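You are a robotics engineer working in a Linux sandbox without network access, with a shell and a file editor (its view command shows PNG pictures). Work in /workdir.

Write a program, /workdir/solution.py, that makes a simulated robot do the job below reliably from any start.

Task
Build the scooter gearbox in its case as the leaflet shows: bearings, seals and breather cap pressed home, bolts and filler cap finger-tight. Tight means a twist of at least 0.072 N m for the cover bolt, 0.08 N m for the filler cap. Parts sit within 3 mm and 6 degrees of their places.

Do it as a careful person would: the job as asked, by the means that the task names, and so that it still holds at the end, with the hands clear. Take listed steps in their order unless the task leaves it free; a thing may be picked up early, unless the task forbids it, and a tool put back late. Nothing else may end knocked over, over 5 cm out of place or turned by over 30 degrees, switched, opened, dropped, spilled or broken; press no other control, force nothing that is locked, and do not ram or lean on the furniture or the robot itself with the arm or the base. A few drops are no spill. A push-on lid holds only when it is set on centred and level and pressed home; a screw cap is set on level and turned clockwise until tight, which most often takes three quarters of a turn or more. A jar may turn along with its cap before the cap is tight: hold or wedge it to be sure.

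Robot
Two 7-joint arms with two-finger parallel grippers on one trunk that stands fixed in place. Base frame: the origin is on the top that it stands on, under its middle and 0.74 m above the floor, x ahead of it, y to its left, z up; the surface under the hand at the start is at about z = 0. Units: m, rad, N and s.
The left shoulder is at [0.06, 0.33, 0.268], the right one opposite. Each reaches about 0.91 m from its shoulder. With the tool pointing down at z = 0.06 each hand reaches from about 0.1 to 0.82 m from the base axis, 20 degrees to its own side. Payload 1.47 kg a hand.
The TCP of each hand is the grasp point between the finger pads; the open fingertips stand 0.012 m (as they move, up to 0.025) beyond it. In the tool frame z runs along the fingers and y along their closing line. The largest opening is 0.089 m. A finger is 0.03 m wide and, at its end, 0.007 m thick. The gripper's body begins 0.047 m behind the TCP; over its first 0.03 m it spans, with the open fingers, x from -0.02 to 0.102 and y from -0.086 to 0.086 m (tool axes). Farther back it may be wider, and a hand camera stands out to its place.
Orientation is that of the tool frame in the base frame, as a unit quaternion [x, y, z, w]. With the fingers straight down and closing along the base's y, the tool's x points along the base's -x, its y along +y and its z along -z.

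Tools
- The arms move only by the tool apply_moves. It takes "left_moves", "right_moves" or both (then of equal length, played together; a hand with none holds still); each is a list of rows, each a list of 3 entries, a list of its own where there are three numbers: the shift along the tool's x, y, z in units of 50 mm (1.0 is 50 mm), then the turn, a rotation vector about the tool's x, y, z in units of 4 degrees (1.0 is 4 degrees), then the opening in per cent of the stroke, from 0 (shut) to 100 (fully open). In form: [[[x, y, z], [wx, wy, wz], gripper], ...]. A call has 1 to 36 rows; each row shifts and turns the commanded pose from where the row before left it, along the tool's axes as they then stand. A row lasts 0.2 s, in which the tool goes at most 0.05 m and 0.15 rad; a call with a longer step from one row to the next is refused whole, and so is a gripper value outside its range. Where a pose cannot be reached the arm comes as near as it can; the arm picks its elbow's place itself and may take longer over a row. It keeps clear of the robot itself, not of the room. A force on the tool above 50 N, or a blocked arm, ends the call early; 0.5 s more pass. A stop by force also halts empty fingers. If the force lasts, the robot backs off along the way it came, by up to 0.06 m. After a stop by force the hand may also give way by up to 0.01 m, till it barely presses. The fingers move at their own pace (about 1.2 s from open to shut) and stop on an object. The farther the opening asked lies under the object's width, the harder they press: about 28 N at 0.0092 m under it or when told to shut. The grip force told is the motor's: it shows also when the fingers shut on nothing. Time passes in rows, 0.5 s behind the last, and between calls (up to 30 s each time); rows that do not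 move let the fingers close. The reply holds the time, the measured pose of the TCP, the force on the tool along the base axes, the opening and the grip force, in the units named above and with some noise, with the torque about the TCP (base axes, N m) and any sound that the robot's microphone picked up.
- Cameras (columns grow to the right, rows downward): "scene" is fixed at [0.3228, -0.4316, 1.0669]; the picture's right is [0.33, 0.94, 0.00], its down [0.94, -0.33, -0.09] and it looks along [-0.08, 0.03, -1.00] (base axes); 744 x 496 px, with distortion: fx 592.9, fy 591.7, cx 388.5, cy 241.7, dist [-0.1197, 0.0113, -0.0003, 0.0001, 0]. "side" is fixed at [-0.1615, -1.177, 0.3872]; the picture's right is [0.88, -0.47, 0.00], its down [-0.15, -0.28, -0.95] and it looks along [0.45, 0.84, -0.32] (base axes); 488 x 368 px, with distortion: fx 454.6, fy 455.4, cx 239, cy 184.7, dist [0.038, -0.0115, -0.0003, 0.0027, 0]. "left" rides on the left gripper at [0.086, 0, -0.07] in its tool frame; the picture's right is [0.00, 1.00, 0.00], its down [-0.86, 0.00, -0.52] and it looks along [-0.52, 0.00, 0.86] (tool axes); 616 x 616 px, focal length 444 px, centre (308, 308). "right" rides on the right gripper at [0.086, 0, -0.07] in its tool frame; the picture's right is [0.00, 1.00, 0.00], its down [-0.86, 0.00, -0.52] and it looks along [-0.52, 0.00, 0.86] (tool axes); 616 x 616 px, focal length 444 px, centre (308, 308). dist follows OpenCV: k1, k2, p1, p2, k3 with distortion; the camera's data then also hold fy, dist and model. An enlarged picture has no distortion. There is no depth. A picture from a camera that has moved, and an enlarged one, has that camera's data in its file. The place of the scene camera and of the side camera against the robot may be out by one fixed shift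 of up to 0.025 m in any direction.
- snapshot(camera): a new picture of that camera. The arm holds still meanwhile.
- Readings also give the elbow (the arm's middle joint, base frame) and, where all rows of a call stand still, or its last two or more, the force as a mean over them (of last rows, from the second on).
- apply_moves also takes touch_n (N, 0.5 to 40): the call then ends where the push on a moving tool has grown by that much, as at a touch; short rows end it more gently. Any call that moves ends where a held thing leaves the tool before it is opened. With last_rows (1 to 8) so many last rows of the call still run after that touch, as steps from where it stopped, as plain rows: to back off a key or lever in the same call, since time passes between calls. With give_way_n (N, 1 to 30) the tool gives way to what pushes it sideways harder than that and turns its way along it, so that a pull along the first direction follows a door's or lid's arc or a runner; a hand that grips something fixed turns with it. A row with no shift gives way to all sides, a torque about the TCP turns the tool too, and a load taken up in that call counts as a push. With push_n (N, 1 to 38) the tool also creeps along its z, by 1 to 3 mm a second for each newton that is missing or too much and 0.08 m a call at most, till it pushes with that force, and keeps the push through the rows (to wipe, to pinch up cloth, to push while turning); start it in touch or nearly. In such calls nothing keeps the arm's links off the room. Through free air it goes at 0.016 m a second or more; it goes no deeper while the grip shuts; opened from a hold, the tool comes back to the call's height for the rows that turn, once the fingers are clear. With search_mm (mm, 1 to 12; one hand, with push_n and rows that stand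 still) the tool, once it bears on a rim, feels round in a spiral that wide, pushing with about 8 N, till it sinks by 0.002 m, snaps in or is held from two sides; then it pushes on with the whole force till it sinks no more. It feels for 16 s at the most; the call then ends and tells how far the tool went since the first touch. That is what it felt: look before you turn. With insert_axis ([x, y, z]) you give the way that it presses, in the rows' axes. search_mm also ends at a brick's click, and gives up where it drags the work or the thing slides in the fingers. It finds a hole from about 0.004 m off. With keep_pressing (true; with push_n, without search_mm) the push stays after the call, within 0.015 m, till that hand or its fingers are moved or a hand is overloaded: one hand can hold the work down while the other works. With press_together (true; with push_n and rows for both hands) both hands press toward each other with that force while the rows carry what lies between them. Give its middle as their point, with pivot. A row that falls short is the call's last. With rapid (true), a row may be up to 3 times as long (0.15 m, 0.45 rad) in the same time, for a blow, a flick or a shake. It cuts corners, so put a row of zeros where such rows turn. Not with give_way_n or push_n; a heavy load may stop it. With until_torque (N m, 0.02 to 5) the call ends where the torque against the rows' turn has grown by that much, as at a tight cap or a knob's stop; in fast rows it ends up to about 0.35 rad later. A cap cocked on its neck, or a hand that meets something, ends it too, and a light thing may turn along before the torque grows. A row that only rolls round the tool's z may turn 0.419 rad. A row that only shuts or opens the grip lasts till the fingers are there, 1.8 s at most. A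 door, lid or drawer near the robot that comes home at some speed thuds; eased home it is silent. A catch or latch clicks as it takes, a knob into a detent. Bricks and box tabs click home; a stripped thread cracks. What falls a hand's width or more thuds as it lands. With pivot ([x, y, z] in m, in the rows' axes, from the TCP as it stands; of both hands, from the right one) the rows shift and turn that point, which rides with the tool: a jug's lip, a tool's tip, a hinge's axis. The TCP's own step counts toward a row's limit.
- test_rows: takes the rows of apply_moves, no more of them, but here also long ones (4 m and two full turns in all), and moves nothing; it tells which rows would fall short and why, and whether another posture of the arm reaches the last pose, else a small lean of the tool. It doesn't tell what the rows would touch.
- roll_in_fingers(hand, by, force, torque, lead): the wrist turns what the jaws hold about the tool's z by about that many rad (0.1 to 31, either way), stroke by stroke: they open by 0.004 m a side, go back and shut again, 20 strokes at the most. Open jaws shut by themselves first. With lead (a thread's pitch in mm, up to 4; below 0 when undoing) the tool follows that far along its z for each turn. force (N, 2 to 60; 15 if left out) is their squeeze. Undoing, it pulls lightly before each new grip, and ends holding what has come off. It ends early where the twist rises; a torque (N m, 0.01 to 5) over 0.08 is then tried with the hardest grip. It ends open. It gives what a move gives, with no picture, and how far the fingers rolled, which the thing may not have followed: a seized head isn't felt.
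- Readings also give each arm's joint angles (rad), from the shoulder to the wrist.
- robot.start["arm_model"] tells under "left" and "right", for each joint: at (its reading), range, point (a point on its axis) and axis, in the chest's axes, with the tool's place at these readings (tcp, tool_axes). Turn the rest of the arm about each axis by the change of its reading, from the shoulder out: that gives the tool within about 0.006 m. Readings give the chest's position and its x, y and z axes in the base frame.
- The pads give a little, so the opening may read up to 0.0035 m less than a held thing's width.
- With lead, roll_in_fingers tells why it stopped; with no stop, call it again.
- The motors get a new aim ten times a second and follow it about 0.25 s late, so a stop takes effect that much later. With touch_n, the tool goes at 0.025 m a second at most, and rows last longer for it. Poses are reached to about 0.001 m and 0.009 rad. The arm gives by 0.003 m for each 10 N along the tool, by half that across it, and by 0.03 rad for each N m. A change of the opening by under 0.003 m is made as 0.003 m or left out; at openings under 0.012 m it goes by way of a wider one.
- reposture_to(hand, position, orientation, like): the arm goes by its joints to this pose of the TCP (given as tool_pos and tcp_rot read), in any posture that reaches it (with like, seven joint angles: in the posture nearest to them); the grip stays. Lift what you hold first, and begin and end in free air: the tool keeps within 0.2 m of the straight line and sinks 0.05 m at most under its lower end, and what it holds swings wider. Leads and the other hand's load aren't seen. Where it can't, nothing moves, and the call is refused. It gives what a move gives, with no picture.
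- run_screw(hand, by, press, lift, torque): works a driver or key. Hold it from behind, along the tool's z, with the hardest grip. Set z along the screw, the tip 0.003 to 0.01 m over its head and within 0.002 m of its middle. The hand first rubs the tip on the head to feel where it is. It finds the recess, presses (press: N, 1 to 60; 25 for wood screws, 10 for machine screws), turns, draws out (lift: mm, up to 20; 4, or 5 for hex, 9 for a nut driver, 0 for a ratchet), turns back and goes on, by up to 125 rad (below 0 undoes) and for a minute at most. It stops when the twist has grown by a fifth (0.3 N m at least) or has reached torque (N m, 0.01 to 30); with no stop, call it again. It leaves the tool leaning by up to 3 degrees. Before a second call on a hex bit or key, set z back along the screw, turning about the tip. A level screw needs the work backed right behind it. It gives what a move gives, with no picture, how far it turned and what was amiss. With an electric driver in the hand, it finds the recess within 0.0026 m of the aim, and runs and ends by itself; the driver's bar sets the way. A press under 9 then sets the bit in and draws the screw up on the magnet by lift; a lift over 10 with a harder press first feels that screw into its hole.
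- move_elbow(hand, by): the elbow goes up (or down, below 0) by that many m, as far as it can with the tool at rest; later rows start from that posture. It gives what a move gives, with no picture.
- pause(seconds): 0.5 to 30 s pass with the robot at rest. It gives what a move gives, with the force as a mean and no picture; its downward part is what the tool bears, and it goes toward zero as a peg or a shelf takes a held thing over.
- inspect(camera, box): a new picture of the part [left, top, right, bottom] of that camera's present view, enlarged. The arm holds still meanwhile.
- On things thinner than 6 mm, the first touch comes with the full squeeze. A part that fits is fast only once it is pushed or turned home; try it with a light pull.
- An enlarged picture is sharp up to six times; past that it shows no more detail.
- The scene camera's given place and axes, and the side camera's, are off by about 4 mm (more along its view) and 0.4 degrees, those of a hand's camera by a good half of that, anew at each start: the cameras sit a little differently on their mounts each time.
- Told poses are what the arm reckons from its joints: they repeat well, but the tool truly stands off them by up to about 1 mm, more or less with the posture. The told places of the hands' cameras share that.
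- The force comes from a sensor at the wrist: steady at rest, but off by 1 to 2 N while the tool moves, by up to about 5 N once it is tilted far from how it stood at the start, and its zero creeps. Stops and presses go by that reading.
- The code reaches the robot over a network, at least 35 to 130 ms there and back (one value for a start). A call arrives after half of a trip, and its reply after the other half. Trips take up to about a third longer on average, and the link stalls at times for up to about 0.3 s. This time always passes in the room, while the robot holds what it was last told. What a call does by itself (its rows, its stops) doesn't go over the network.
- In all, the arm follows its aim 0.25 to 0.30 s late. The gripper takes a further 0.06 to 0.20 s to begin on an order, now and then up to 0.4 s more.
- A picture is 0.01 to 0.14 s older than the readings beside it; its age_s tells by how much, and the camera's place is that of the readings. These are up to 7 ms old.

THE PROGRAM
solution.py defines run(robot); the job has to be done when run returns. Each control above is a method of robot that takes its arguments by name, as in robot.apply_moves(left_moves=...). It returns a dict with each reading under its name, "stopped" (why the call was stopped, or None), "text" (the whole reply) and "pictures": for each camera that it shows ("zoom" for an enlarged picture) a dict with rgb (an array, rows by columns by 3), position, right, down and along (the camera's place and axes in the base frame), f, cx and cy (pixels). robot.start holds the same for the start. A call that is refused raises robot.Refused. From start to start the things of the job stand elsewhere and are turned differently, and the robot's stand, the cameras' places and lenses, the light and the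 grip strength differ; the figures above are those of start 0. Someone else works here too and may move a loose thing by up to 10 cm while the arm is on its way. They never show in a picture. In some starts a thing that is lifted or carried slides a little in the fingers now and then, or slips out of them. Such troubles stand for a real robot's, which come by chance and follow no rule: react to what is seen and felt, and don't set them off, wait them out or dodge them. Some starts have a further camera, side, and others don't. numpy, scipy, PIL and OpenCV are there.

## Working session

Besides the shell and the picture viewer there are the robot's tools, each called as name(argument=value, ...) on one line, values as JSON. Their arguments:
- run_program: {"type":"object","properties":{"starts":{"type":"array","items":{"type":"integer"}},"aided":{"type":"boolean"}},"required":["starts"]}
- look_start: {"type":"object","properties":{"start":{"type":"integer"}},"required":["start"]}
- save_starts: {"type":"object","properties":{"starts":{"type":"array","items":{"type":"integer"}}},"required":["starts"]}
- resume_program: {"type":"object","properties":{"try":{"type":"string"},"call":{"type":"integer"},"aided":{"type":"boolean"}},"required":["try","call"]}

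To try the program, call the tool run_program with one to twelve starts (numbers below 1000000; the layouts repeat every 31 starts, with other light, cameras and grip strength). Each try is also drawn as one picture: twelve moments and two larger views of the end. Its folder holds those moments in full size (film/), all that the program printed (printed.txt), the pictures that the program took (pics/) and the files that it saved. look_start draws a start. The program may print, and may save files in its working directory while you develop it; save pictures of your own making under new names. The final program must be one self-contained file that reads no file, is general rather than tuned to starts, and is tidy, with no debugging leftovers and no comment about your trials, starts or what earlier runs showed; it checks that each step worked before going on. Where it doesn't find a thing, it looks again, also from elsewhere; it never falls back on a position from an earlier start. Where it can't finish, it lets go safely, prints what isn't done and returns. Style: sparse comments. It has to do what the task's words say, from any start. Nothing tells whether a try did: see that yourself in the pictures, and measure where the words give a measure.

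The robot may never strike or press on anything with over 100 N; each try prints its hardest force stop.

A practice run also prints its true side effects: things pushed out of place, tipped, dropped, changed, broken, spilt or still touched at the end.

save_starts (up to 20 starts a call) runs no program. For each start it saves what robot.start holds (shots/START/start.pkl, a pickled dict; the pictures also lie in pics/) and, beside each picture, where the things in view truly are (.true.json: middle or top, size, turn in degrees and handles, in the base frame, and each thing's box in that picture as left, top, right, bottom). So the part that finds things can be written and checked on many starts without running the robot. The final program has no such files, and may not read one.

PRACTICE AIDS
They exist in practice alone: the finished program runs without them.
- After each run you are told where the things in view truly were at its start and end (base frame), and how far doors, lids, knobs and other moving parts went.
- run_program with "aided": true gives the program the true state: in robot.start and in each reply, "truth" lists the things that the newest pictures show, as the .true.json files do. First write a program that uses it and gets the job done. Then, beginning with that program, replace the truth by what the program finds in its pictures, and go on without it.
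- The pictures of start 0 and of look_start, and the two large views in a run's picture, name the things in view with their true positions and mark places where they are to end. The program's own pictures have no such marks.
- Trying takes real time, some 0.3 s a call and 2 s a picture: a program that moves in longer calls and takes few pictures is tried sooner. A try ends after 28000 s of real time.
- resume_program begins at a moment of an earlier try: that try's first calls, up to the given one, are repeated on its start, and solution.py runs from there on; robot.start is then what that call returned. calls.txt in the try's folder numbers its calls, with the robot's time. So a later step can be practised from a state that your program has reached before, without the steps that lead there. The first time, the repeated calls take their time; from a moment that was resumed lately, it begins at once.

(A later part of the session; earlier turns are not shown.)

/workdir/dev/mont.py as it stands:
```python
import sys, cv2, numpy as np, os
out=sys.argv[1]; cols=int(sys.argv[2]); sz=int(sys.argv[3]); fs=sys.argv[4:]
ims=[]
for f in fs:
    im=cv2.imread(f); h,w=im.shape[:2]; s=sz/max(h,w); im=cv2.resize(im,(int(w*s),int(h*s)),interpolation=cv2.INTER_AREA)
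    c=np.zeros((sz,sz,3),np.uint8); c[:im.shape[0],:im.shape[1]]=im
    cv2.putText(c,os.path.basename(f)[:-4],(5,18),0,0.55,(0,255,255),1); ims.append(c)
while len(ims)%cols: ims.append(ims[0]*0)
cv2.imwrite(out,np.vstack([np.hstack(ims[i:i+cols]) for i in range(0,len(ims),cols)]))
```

```bash
cd /workdir; cat runs/009_start0/log.txt | cut -c1-330; tail -3 runs/009_start0/calls.txt | cut -c1-200; ls runs/009_start0
```

```text
1 apply_ l1 d=[  0.    0.  -23.4] w=[0. 0. 0.] g=88.8 -> t=1 p=[  67.7 -730.8  344.4] yaw=-0.1 tilt=[0.  0.1] F=[0.  0.  0.2] T=[ 0.   -0.01  0.  ] o=88.8/0 || left joints allow a turn about the tool's z of: [0.873, -5.236]
2 apply_ l6 d=[ 28.2 206.8 -10.7] w=[ 0.  0. 20.] g=88.8 -> t=3 p=[  67.7 -730.8  344.4] yaw=-0.1 tilt=[0.  0.1] F=[0.  0.  0.3] T=[0.01 0.   0.  ] o=88.8/0 || left joints allow a turn about the tool's z of: [0.175, -6.283]
3 repost -> t=4 p=[ 150.3 -669.5  259.7] yaw=0.0 tilt=[-15.1  -0.2] F=[-0.4  0.3  0.7] T=[-0.05 -0.07  0.01] o=88.8/0
4 apply_ r2 d=[ 0.4 -0.5 -0.3] w=[-0.2 -0.3 -0. ] g=88.8 -> t=5 p=[ 149.9 -670.   259.8] yaw=0.1 tilt=[-14.4   0.2] F=[-0.2 -0.1  0.6] T=[ 0.01 -0.05 -0.02] o=88.8/0 || right joints allow a turn about the tool's z of: [1.047, -6.109]
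5 inspec box=[0, 0, 390, 390]
6 inspec box=[226, 0, 616, 390]
7 repost -> t=7 p=[ 420.6 -669.9  260.2] yaw=-0.0 tilt=[-14.9   0.1] F=[-0.5 -0.2 -0.3] T=[ 0.03 -0.04 -0.03] o=88.8/0
8 apply_ r2 d=[ 0.6 -0.1  0.2] w=[ 0.1 -0.1  0. ] g=88.8 -> t=8 p=[ 419.7 -670.1  260. ] yaw=-0.1 tilt=[-14.9   0.1] F=[-0.4 -0.1  0.5] T=[ 0.   -0.07 -0.02] o=88.8/0 || right joints allow a turn about the tool's z of: [0.524, -5.585]
9 inspec box=[0, 0, 390, 390]
10 inspec box=[226, 0, 616, 390]
11 repost -> t=11 p=[ 417.5 -400.7  259.8] yaw=19.9 tilt=[-14.  -5.] F=[0.4 0.1 0.6] T=[-0.02  0.03 -0.01] o=88.8/0
12 apply_ r2 d=[-0.8  0.7 -0.6] w=[ 0.1 -0.  -0.1] g=88.8 -> t=12 p=[ 417.9 -399.7  260.7] yaw=19.9 tilt=[-14.  -5.] F=[ 0.  -0.1  0.4] T=[ 0.01  0.   -0.01] o=88.8/0 || right joints allow a turn about the tool's z of: [0.349, -5.76]
13 inspec box=[0, 0, 390, 390]
14 inspec box=[226, 0, 616, 390]
15 repost -> t=15 p=[ 319.5 -390.3  260.1] yaw=89.8 tilt=[ -0.  -14.9] F=[ 0.6 -0.1  0.4] T=[ 0.04  0.08 -0.02] o=88.8/0
16 apply_ r2 d=[-0.2 -0.5 -0.1] w=[ 0.  -0.1 -0.2] g=88.8 -> t=16 p=[ 320.8 -389.7  260.2] yaw=89.8 tilt=[ -0.  -14.9] F=[ 0.4 -0.3  0.4] T=[ 0.06  0.05 -0.03] o=88.8/0 || right joints allow a turn about the tool's z of: [2.793, -5.934]
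17 inspec box=[0, 0, 390, 390]
18 inspec box=[226, 0, 616, 390]
19 repost -> t=18 p=[ 379.7 -121.3  260.5] yaw=109.8 tilt=[  5.1 -14.1] F=[ 0.2  0.  -0.2] T=[-0.02  0.02 -0.01] o=88.8/0
20 apply_ r2 d=[0.4 0.1 0.5] w=[ 0.1 -0.2 -0.2] g=88.8 -> t=19 p=[ 380.  -121.8  259.4] yaw=110.2 tilt=[  5.3 -13.9] F=[ 0.  -0.1  0. ] T=[ 0.02  0.01 -0.01] o=88.8/0 || right joints allow a turn about the tool's z of: [1.047, -5.236]
21 inspec box=[0, 0, 390, 390]
22 inspec box=[226, 0, 616, 390]
23 repost -> t=21 p=[ 139.9 -149.5  259.8] yaw=179.9 tilt=[14.9  0.2] F=[ 0.1 -0.1 -0.5] T=[ 0.01 -0.01 -0.01] o=88.8/0
24 apply_ r2 d=[ 0.2  0.5 -0.3] w=[-0.2 -0.1 -0.1] g=88.8 -> t=22 p=[ 140.9 -150.8  260.2] yaw=-179.8 tilt=[14.7 -0.2] F=[-0.1 -0.4 -0.3] T=[ 0.06 -0.02  0.01] o=88.8/0 || right joints allow a turn about the tool's z of: [2.443, -5.585]
25 inspec box=[0, 0, 390, 390]
26 inspec box=[226, 0, 616, 390]
   case [ 242.58 -431.83   62.74] -90.36
   cover [ 175.31 -135.54    2.02] -68.21
   gasket [ 379.43 -152.66    9.88] -96.69
   final gear [ 275.45 -649.23   22.  ] -0.00
   countershaft [ 423.56 -402.12   58.  ] -0.00
   large bearing [  72.   -696.12   12.  ] -0.00
   medium bearing [ 158.35 -716.99   11.  ] -0.00
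   small bearing [ 157.31 -641.24   10.  ] -0.00
   output seal [ 392.61 -748.      9.  ] -0.00
   input seal [ 389.92 -675.3     9.  ] -0.00
   filler cap [ 293.39 -726.07   21.  ] -0.00
   thrust washer [ 387.5  -598.33   16.  ] -0.00
   bolt [ 449.19 -549.59   36.  ] -0.00
   bolt [ 453.01 -656.18   36.  ] -0.00
   bolt [ 451.38 -620.9    36.  ] -0.00
   bolt [ 450.28 -585.42   36.  ] -0.00
   dowel [ 204.42 -604.89   18.  ] -0.00
   dowel [ 118.65 -601.09   18.  ] -0.00
   breather cap [ 255.05 -765.54   15.  ] -0.00
   output shaft [ 426.57 -484.03   98.  ] -0.00
   input shaft [ 418.63 -318.32   88.  ] -0.00
27 repost -> t=55 p=[ 242.8 -432.2  240.3] yaw=20.6 tilt=[-0.1  0.3] F=[-0.1 -0.1  0.1] T=[ 0.   -0.01 -0.01] o=88.8/0
28 apply_ r2 d=[0.1 0.4 5.3] w=[ 0.3  0.1 -0.2] g=88.8 -> t=56 p=[ 242.8 -432.2  234.7] yaw=21.2 tilt=[-0.2 -0.3] F=[0.  0.  0.1] T=[0. 0. 0.] o=88.8/0 || right joints allow a turn about the tool's z of: [1.92, -6.283]
29 snapsh
30 apply_ r1 d=[ 0.  -0.  -5.3] w=[ 0. -0.  0.] g=88.8 -> t=57 p=[ 242.8 -431.8  240.2] yaw=21.2 tilt=[-0.2 -0.3] F=[-0.1 -0.2  0. ] T=[ 0.04 -0.01 -0.02] o=88.8/0 || right joints allow a turn about the tool's z of: [2.094, -6.283]
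31 repost -> t=60 p=[ 242.9 -431.3  239.8] yaw=110.8 tilt=[0.2 0. ] F=[-0.4 -0.4  0. ] T=[ 0.05 -0.06 -0.01] o=88.8/0
32 apply_ r2 d=[0.4 0.5 4.8] w=[-0.2 -0.  -0.1] g=88.8 -> t=61 p=[ 242.5 -432.6  235.4] yaw=110.7 tilt=[0.1 0.1] F=[-0.1 -0.3  0.2] T=[0.05 0.   0.  ] o=88.8/0 || right joints allow a turn about the tool's z of: [3.491, -5.236]
33 snapsh
34 apply_ r1 d=[-0.  -0.  -4.6] w=[-0.  0.  0.] g=88.8 -> t=62 p=[ 242.5 -432.6  239.6] yaw=110.7 tilt=[0.2 0. ] F=[-0.2 -0.3  0. ] T=[ 0.04 -0.03 -0.01] o=88.8/0 || right joints allow a turn about the tool's z of: [3.665, -5.236]
35 repost -> t=64 p=[ 242.9 -431.7  240.5] yaw=-159.0 tilt=[0.1 0.1] F=[-0.2 -0.4  0.1] T=[ 0.05 -0.02 -0.01] o=88.8/0
36 apply_ r2 d=[-0.4  0.   5.5] w=[-0.1 -0.1  0.1] g=88.8 -> t=66 p=[ 242.4 -432.2  235. ] yaw=-159.2 tilt=[-0.1 -0.2] F=[0.  0.1 0.1] T=[-0.01 -0.02 -0.01] o=88.8/0 || right joints allow a turn about the tool's z of: [3.84, -3.665]
37 snapsh
38 apply_ r1 d=[-0.  0. -5.] w=[-0.  0. -0.] g=88.8 -> t=66 p=[ 242.1 -431.7  239.4] yaw=-159.2 tilt=[-0.1 -0.2] F=[-0.3 -0.2  0.1] T=[ 0.03 -0.03 -0.02] o=88.8/0 || right joints allow a turn about the tool's z of: [4.014, -3.665]
39 repost -> t=69 p=[ 242.6 -431.7  239.6] yaw=-69.0 tilt=[0.1 0.1] F=[ 0.  -0.1 -0.2] T=[0.01 0.   0.  ] o=88.8/0
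40 apply_ r2 d=[-0.1 -0.1  4.6] w=[ 0.1 -0.1  0.2] g=88.8 -> t=70 p=[ 242.8 -431.8  235.6] yaw=-69.1 tilt=[0.1 0.1] F=[-0.4 -0.1  0.2] T=[ 0.01 -0.07 -0.01] o=88.8/0 || right joints allow a turn about the tool's z of: [5.061, -2.094]
41 snapsh
   [[   0.03    1.     -0.    240.45]
 [  -1.      0.03   -0.   -430.46]
 [  -0.      0.      1.     63.7 ]
 [   0.      0.      0.      1.  ]] [[ 1.    0.03  0.02 -2.4 ]
 [-0.03  1.   -0.    0.44]
 [-0.02  0.    1.   -3.31]
 [ 0.    0.    0.    1.  ]]
42 apply_ r1 d=[0. 0. 0.] w=[0. 0. 0.] g=88.8 -> t=71 p=[ 242.7 -431.8  235.6] yaw=-69.1 tilt=[0.1 0.1] F=[-0.3 -0.1  0.2] T=[ 0.02 -0.05 -0.01] o=88.8/0 || right joints allow a turn about the tool's z of: [5.061, -2.094]
===== start at call 42
43 apply_ r1 d=[ 0.   0.  -4.4] w=[-0. -0.  0.] g=52.0 -> t=73 p=[ 242.6 -431.8  239.8] yaw=-69.1 tilt=[0.1 0.1] F=[-0.2 -0.2 -0.1] T=[ 0.03 -0.03 -0.01] o=51.9/0 || right joints allow a turn about the tool's z of: [5.236, -2.094]
44 repost -> t=79 p=[  71.8 -696.2  239.7] yaw=-59.7 tilt=[0.2 0. ] F=[-0.1 -0.1  0.3] T=[ 0.   -0.02 -0.01] o=51.9/0
45 apply_ r5 d=[  0.   -0.1 158.7] w=[0.2 0.  0.3] g=52.0 -> t=81 p=[  72.3 -695.6   81. ] yaw=-60.3 tilt=[-0.1 -0.1] F=[-0.1 -0.3  0.6] T=[ 0.04 -0.01 -0.01] o=51.9/0 || right joints allow a turn about the tool's z of: [0.349, -5.76]
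46 inspec box=[214, 220, 398, 404]
   look large bearing [-2.1  -0.17 -0.33] 0.84
47 apply_ r3 d=[ 0.6 -2.4 37.3] w=[-0.1  0.1 -0.3] g=52.0 touch_n=5 -> t=83 p=[  69.5 -696.5   43.8] yaw=-59.9 tilt=[-0.1  0.1] F=[0.  0.1 0.4] T=[-0.01  0.01  0.  ] o=51.9/0 || right joints allow a turn about the tool's z of: [0.349, -5.585]
48 apply_ r6 d=[-0.1  0.5 14.6] w=[-0.1 -0.1  0.1] g=52.0 touch_n=5 -> t=85 p=[  69.9 -697.1   29.6] yaw=-60.0 tilt=[-0.1  0.1] F=[ 0.1 -0.3  0.1] T=[ 0.05  0.02 -0.02] o=51.9/0 || right joints allow a turn about the tool's z of: [0.349, -5.76]
49 apply_ r2 d=[0. 0. 0.] w=[0. 0. 0.] g=0.0 -> t=86 p=[  70.  -696.7   29.4] yaw=-60.0 tilt=[-0.1  0.1] F=[ 0.2 -0.3  0.6] T=[ 0.06  0.03 -0.02] o=39.6/28 || right joints allow a turn about the tool's z of: [0.349, -5.76]
   grip 39.60 [ 0.07 -0.4   0.23]
50 apply_ r6 d=[  0.  -0. -25.] w=[-0.  0.  0.] g=0.0 -> t=88 p=[  69.8 -696.8   54.8] yaw=-60.0 tilt=[-0.1  0.1] F=[ 0.1 -0.3 -0.5] T=[ 0.03  0.02 -0.02] o=39.6/28 || right joints allow a turn about the tool's z of: [0.349, -5.585]
51 apply_ r5 d=[   0.3   -0.2 -185.2] w=[-0.  0.  0.] g=0.0 -> t=90 p=[  69.3 -695.6  239.4] yaw=-60.0 tilt=[-0.1  0.2] F=[ 0.1 -0.1 -0.9] T=[ 0.02  0.01 -0.01] o=39.6/28 || right joints allow a turn about the tool's z of: [0.524, -6.283]
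52 repost -> t=93 p=[ 242.  -476.4  240. ] yaw=91.9 tilt=[ 0.3 -0.3] F=[-0.1  0.  -0.5] T=[-0.01 -0.01 -0.01] o=39.6/28
53 apply_ r4 d=[ -0.6   0.7 118.7] w=[-0.1 -0.   0. ] g=0.0 -> t=94 p=[ 241.3 -476.5  121.6] yaw=91.8 tilt=[ 0.3 -0.3] F=[ 0.1 -0.2 -0.2] T=[0.03 0.02 0.  ] o=39.6/28 || right joints allow a turn about the tool's z of: [3.142, -4.887]
54 inspec box=[218, 315, 397, 494]
   hold [ 0.37  0.   17.73] [ 0.53 -0.05 17.8 ] [ 0.09 -0.02] 1.00
55 snapsh
   locate [-2.09  0.27  0.48] -0.01 0.75
56 apply_ r1 d=[0. 0. 0.] w=[0. 0. 0.] g=0.0 -> t=95 p=[ 241.5 -476.5  121.8] yaw=91.8 tilt=[ 0.3 -0.3] F=[ 0.  -0.2 -0.5] T=[ 0.03 -0.01 -0.01] o=39.6/28 || right joints allow a turn about the tool's z of: [3.142, -4.887]
===== over at call 56
57 apply_ r4 d=[-0.8  1.7 51.3] w=[-0.3 -0.2 -0.2] g=0.0 touch_n=8 -> t=98 p=[ 240.2 -475.7   70. ] yaw=92.2 tilt=[-0.2 -0.1] F=[ 0.  -0.2 -0.7] T=[ 0.02  0.   -0.01] o=39.6/28 || right joints allow a turn about the tool's z of: [2.618, -4.712]
   [ 0.2   0.28 24.48]
58 apply_ r4 d=[ 0.3  0.3 13.5] w=[0.3 0.  0.3] g=0.0 touch_n=8 -> t=99 p=[ 239.7 -476.5   56.4] yaw=91.7 tilt=[ 0.2 -0.2] F=[-0.2 -0.4 -0.5] T=[ 0.04 -0.03  0.  ] o=39.6/28 || right joints allow a turn about the tool's z of: [2.618, -4.712]
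   [-0.15 -0.57 10.89]
59 snapsh
60 apply_ r8 d=[-0.5 -0.2 11.9] w=[-0.2 -0.2 -0.2] g=0.0 touch_n=5 -> t=101 p=[ 239.9 -475.9   50.8] yaw=91.7 tilt=[ 0.2 -0.2] F=[-0.2 -0.1 -0.5] T=[-0.01  0.   -0.01] o=39.6/28 STOP stopped in row 5 (right hand): the force on the tool changed by as much as was asked; the commanded pose now lies on the row's line, as far along a
   [0.05 0.03 5.29]
61 apply_ r5 d=[0. 0. 0.] w=[0. 0. 0.] g=0.0 push_n=8 -> t=103 p=[ 240.3 -476.3   47.9] yaw=92.0 tilt=[-0.1  0.1] F=[-2.9  1.6  6.7] T=[ 0.05 -0.04  0.02] o=39.6/28 || right joints allow a turn about the tool's z of: [2.443, -4.712]
   [ 0.35 -0.27  2.38]
62 apply_ r5 d=[0. 0. 0.] w=[0. 0. 0.] g=0.0 push_n=14 -> t=104 p=[ 240.3 -476.4   47.8] yaw=92.0 tilt=[-0.1  0.1] F=[-4.7  3.5 12.6] T=[0.07 0.02 0.01] o=39.6/28 || right joints allow a turn about the tool's z of: [2.443, -4.712]
   [ 0.35 -0.37  2.28]
63 apply_ r5 d=[0. 0. 0.] w=[0. 0. 0.] g=0.0 push_n=20 -> t=106 p=[ 240.3 -476.5   47.8] yaw=92.0 tilt=[-0.   0.2] F=[-6.   5.9 20.3] T=[0.11 0.43 0.02] o=39.6/28 || right joints allow a turn about the tool's z of: [2.443, -4.712]
   [ 0.37 -0.44  2.28]
64 inspec box=[218, 314, 397, 493]
   hold [ 0.53 -0.05 17.8 ] [ 0.69 -0.04 17.56] [-0.06 -0.11] 1.00
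   [ 0.37 -0.6   2.52]
65 apply_ r2 d=[0. 0. 0.] w=[0. 0. 0.] g=44.0 -> t=108 p=[ 240.1 -476.4   47.8] yaw=92.0 tilt=[-0.1  0.1] F=[-0.1  0.   0.2] T=[-0.01 -0.01 -0.01] o=44.1/0 || right joints allow a turn about the tool's z of: [2.443, -4.712]
66 apply_ r5 d=[ -0.   0. -20.] w=[0. 0. 0.] g=44.0 -> t=110 p=[ 240.1 -475.9   61.8] yaw=92.0 tilt=[ 0. -0.] F=[-0.2 -0.2 -0.2] T=[ 0.02 -0.03 -0.02] o=44.1/0 || right joints allow a turn about the tool's z of: [2.618, -4.712]
67 apply_ r2 d=[0. 0. 0.] w=[0. 0. 0.] g=0.0 -> t=112 p=[ 240.1 -475.9   61.8] yaw=92.0 tilt=[ 0. -0.] F=[-0.3  0.  -0.2] T=[ 0.   -0.05 -0.01] o=0.0/16 || right joints allow a turn about the tool's z of: [2.618, -4.712]
68 inspec box=[208, 271, 407, 470]
69 apply_ r17 d=[-0.  0. 25.] w=[0. 0. 0.] g=0.0 touch_n=4 -> t=114 p=[ 240.3 -476.4   53.4] yaw=92.0 tilt=[-0.1  0.1] F=[-0.1 -0.6  0.6] T=[ 0.05 -0.05 -0.01] o=0.0/22 STOP stopped in row 8 (right hand): the force on the tool changed by as much as was asked; the commanded pose now lies on the row's line, as far along as the too
   tips 1.49
70 apply_ r8 d=[0. 0. 0.] w=[0. 0. 0.] g=0.0 push_n=10 -> t=116 p=[ 240.5 -476.6   53.3] yaw=92.0 tilt=[-0.1  0.1] F=[-3.6  2.6  9.8] T=[ 0.04  0.05 -0.01] o=0.0/22 || right joints allow a turn about the tool's z of: [2.443, -4.712]
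   tips 1.39
71 apply_ r8 d=[0. 0. 0.] w=[0. 0. 0.] g=0.0 push_n=20 -> t=119 p=[ 240.5 -476.6   53.2] yaw=92.0 tilt=[-0.2  0.2] F=[-6.6  5.3 19.7] T=[0.11 0.16 0.01] o=0.0/22 || right joints allow a turn about the tool's z of: [2.443, -4.712]
   tips 1.29
72 apply_ r8 d=[0. 0. 0.] w=[0. 0. 0.] g=0.0 push_n=30 -> t=121 p=[ 240.5 -476.6   53. ] yaw=91.9 tilt=[-0.3  0.2] F=[-9.9  8.2 28.3] T=[0.15 0.23 0.02] o=0.0/22 || right joints allow a turn about the tool's z of: [2.443, -4.712]
   tips 1.09
73 apply_ r8 d=[0. 0. 0.] w=[0. 0. 0.] g=0.0 push_n=38 -> t=123 p=[ 240.1 -476.    52.1] yaw=91.9 tilt=[-0.3  0.2] F=[-13.   10.5  37.5] T=[ 0.24  0.24 -0.02] o=0.0/22 || right joints allow a turn about the tool's z of: [2.443, -4.712] heard: snap
   tips 0.19
74 apply_ r3 d=[-0.  0. -8.] w=[0. 0. 0.] g=0.0 -> t=124 p=[ 239.9 -475.8   52.2] yaw=91.9 tilt=[-0.1  0.1] F=[-5.6  4.6 17.1] T=[ 0.16  0.16 -0.03] o=0.0/22 || right joints allow a turn about the tool's z of: [2.443, -4.712]
75 apply_ r10 d=[ 0. -0. 15.] w=[-0.  0.  0.] g=0.0 touch_n=4 -> t=125 p=[ 239.9 -475.7   52.2] yaw=91.9 tilt=[-0.1  0.1] F=[-0.2 -0.1  1. ] T=[ 0.05 -0.03 -0.01] o=0.0/17 STOP stopped in row 2 (right hand): the force on the tool changed by as much as was asked; the commanded pose now lies on the row's line, as far along as the 
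   tips 0.29
76 apply_ r2 d=[ -0.1   0.1 -70. ] w=[-0.  0.  0.] g=0.0 -> t=126 p=[ 239.8 -476.1  121.7] yaw=91.9 tilt=[ 0.2 -0.1] F=[-0.2 -0.4 -0.1] T=[ 0.04 -0.04 -0.01] o=0.0/16 || right joints allow a turn about the tool's z of: [3.142, -4.887]
77 inspec box=[236, 207, 380, 351]
78 apply_ r1 d=[0. 0. 0.] w=[0. 0. 0.] g=0.0 -> t=127 p=[ 239.8 -476.   121.7] yaw=91.9 tilt=[0.2 0. ] F=[-0.2 -0.4 -0.1] T=[ 0.05 -0.03 -0.01] o=0.0/16 || right joints allow a turn about the tool's z of: [3.142, -4.887]
===== large at call 78
76 126.4 s apply_moves
77 126.5 s inspect
78 127.3 s apply_moves
calls.txt
film
film.png
fit_0046.jpg
fit_0054.jpg
fit_0055.jpg
fit_0064.jpg
log.txt
pics
printed.txt
solution.py
state.jsonl
```

```bash
cd /workdir; python dev/mont.py /tmp/m.jpg 3 616 runs/009_start0/fit_00{46,54,55}.jpg runs/009_start0/pics/{059_right,068_zoom,077_zoom}.png; sed -n '/^60 /p' runs/009_start0/log.txt | cut -c200-700
```

```text
 (right hand): the force on the tool changed by as much as was asked; the commanded pose now lies on the row's line, as far along as the tool got || right joints allow a turn about the tool's z of: [2.618, -4.712] stopped in row 5 (right hand): the force on the tool changed by as much as was asked; the commanded pose now lies on the row's line, as far along as the tool got[ WARN:0@0.012] global loadsave.cpp:275 findDecoder imread_('runs/009_start0/pics/059_right.png'): can't open/read file: check file path/integrity
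Traceback (most recent call last):
  File "/workdir/dev/mont.py", line 5, in <module>
    im=cv2.imread(f); h,w=im.shape[:2]; s=sz/max(h,w); im=cv2.resize(im,(int(w*s),int(h*s)),interpolation=cv2.INTER_AREA)
                          ^^^^^^^^
AttributeError: 'NoneType' object has no attribute 'shape'
```

View /tmp/m.jpg

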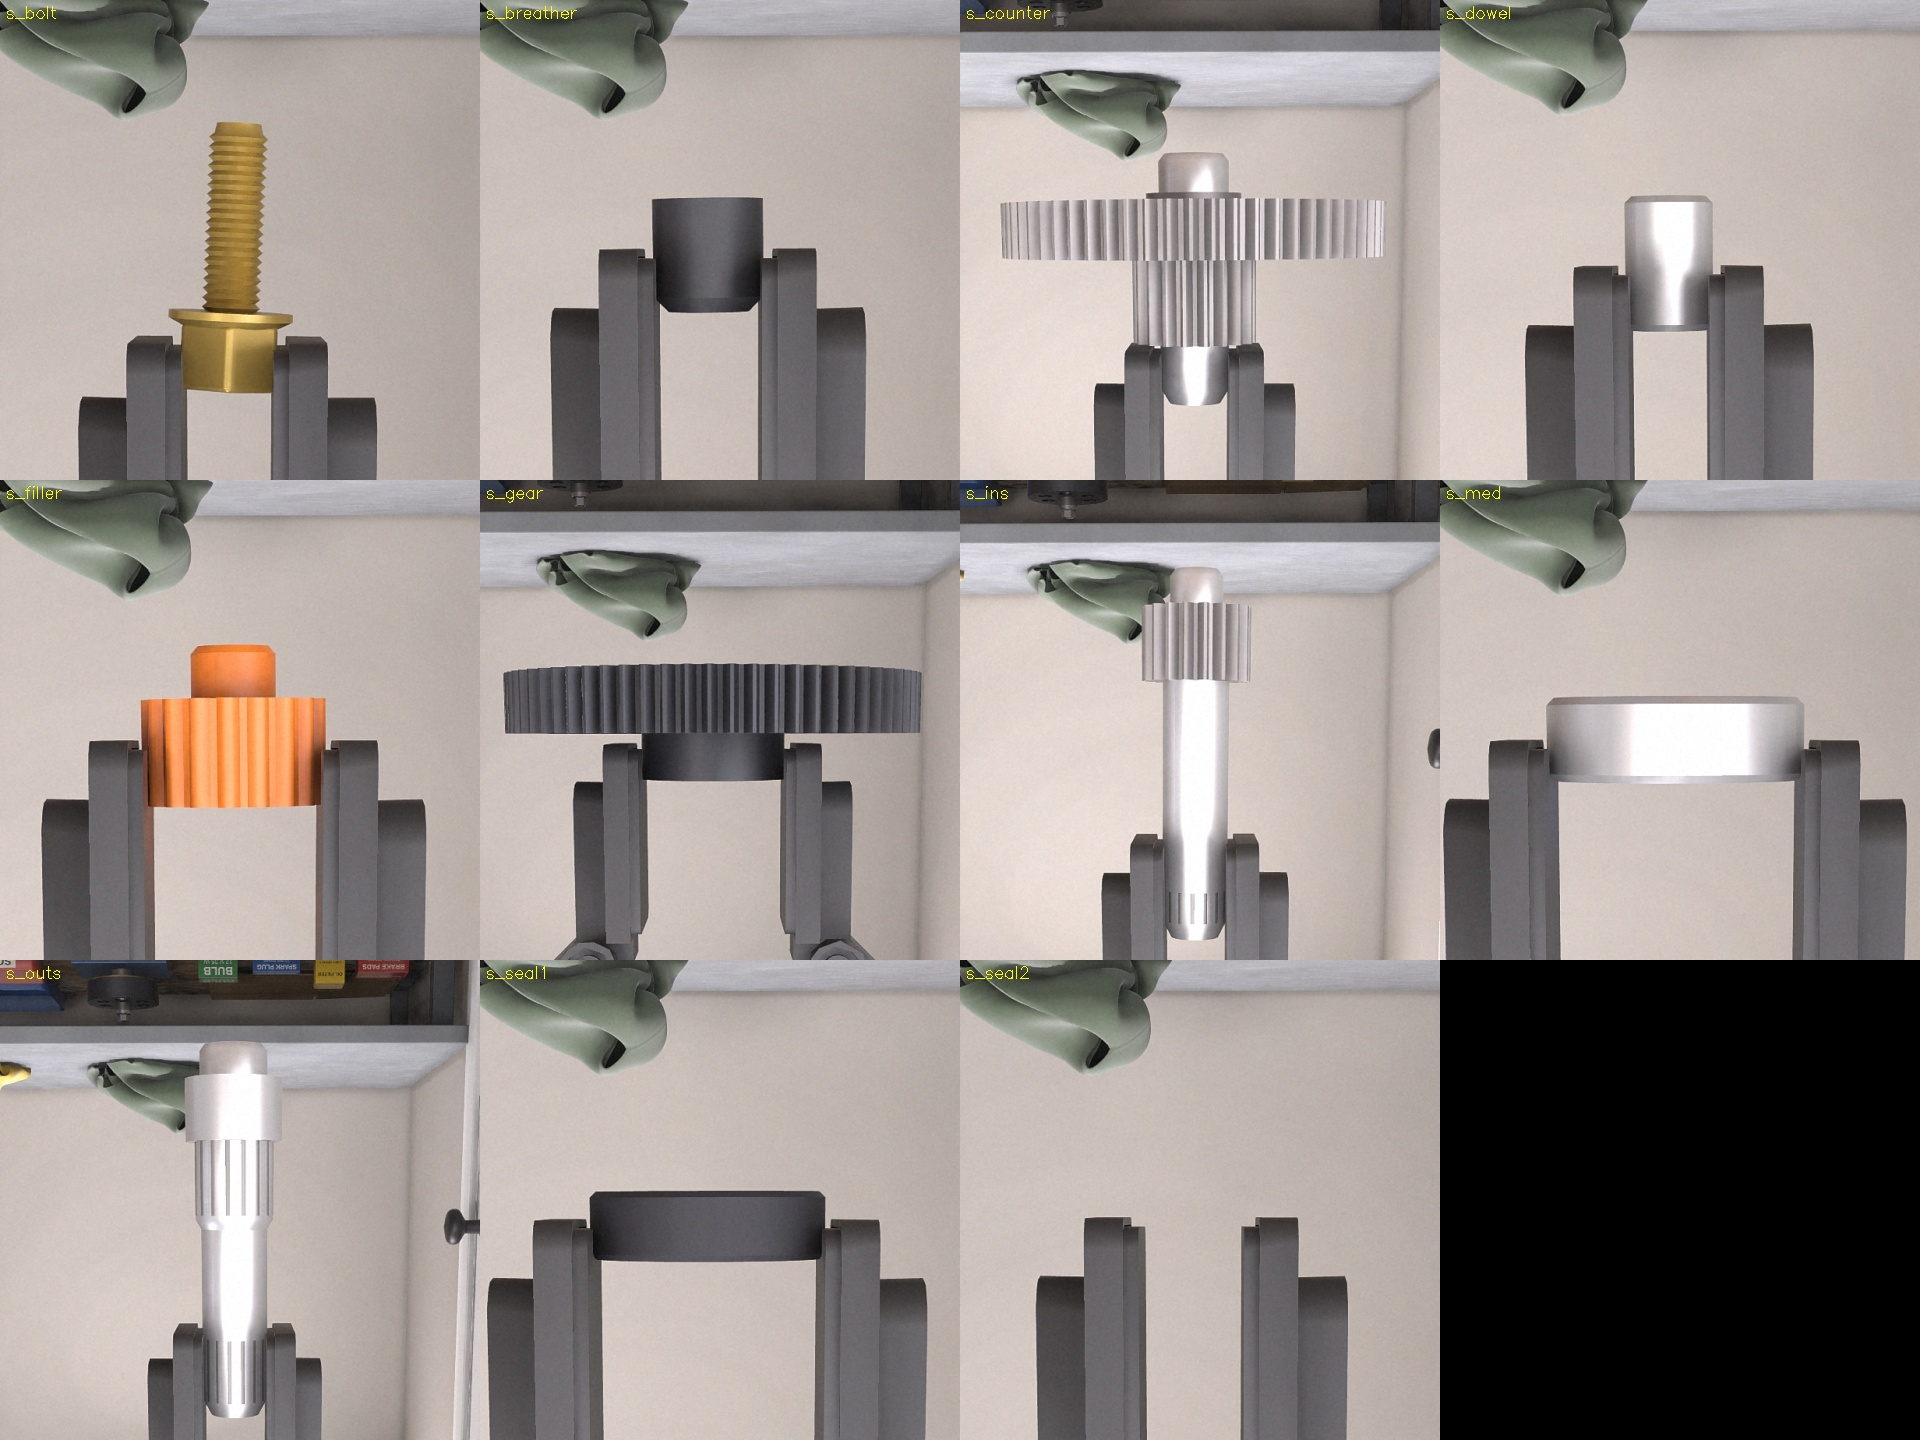

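```bash
cd /workdir; rm /tmp/m.jpg; ls runs/009_start0/pics/*.png | tail -8; python dev/mont.py /tmp/m.jpg 3 500 runs/009_start0/fit_00{46,54,55}.jpg $(ls runs/009_start0/pics/*.png | tail -4 | grep -v 064)
```

```text
runs/009_start0/pics/048_right.png
runs/009_start0/pics/055_zoom.png
runs/009_start0/pics/065_zoom.png
runs/009_start0/pics/066_right.png
runs/009_start0/pics/071_right.png
runs/009_start0/pics/077_zoom.png
runs/009_start0/pics/082_zoom.png
runs/009_start0/pics/093_zoom.png
```

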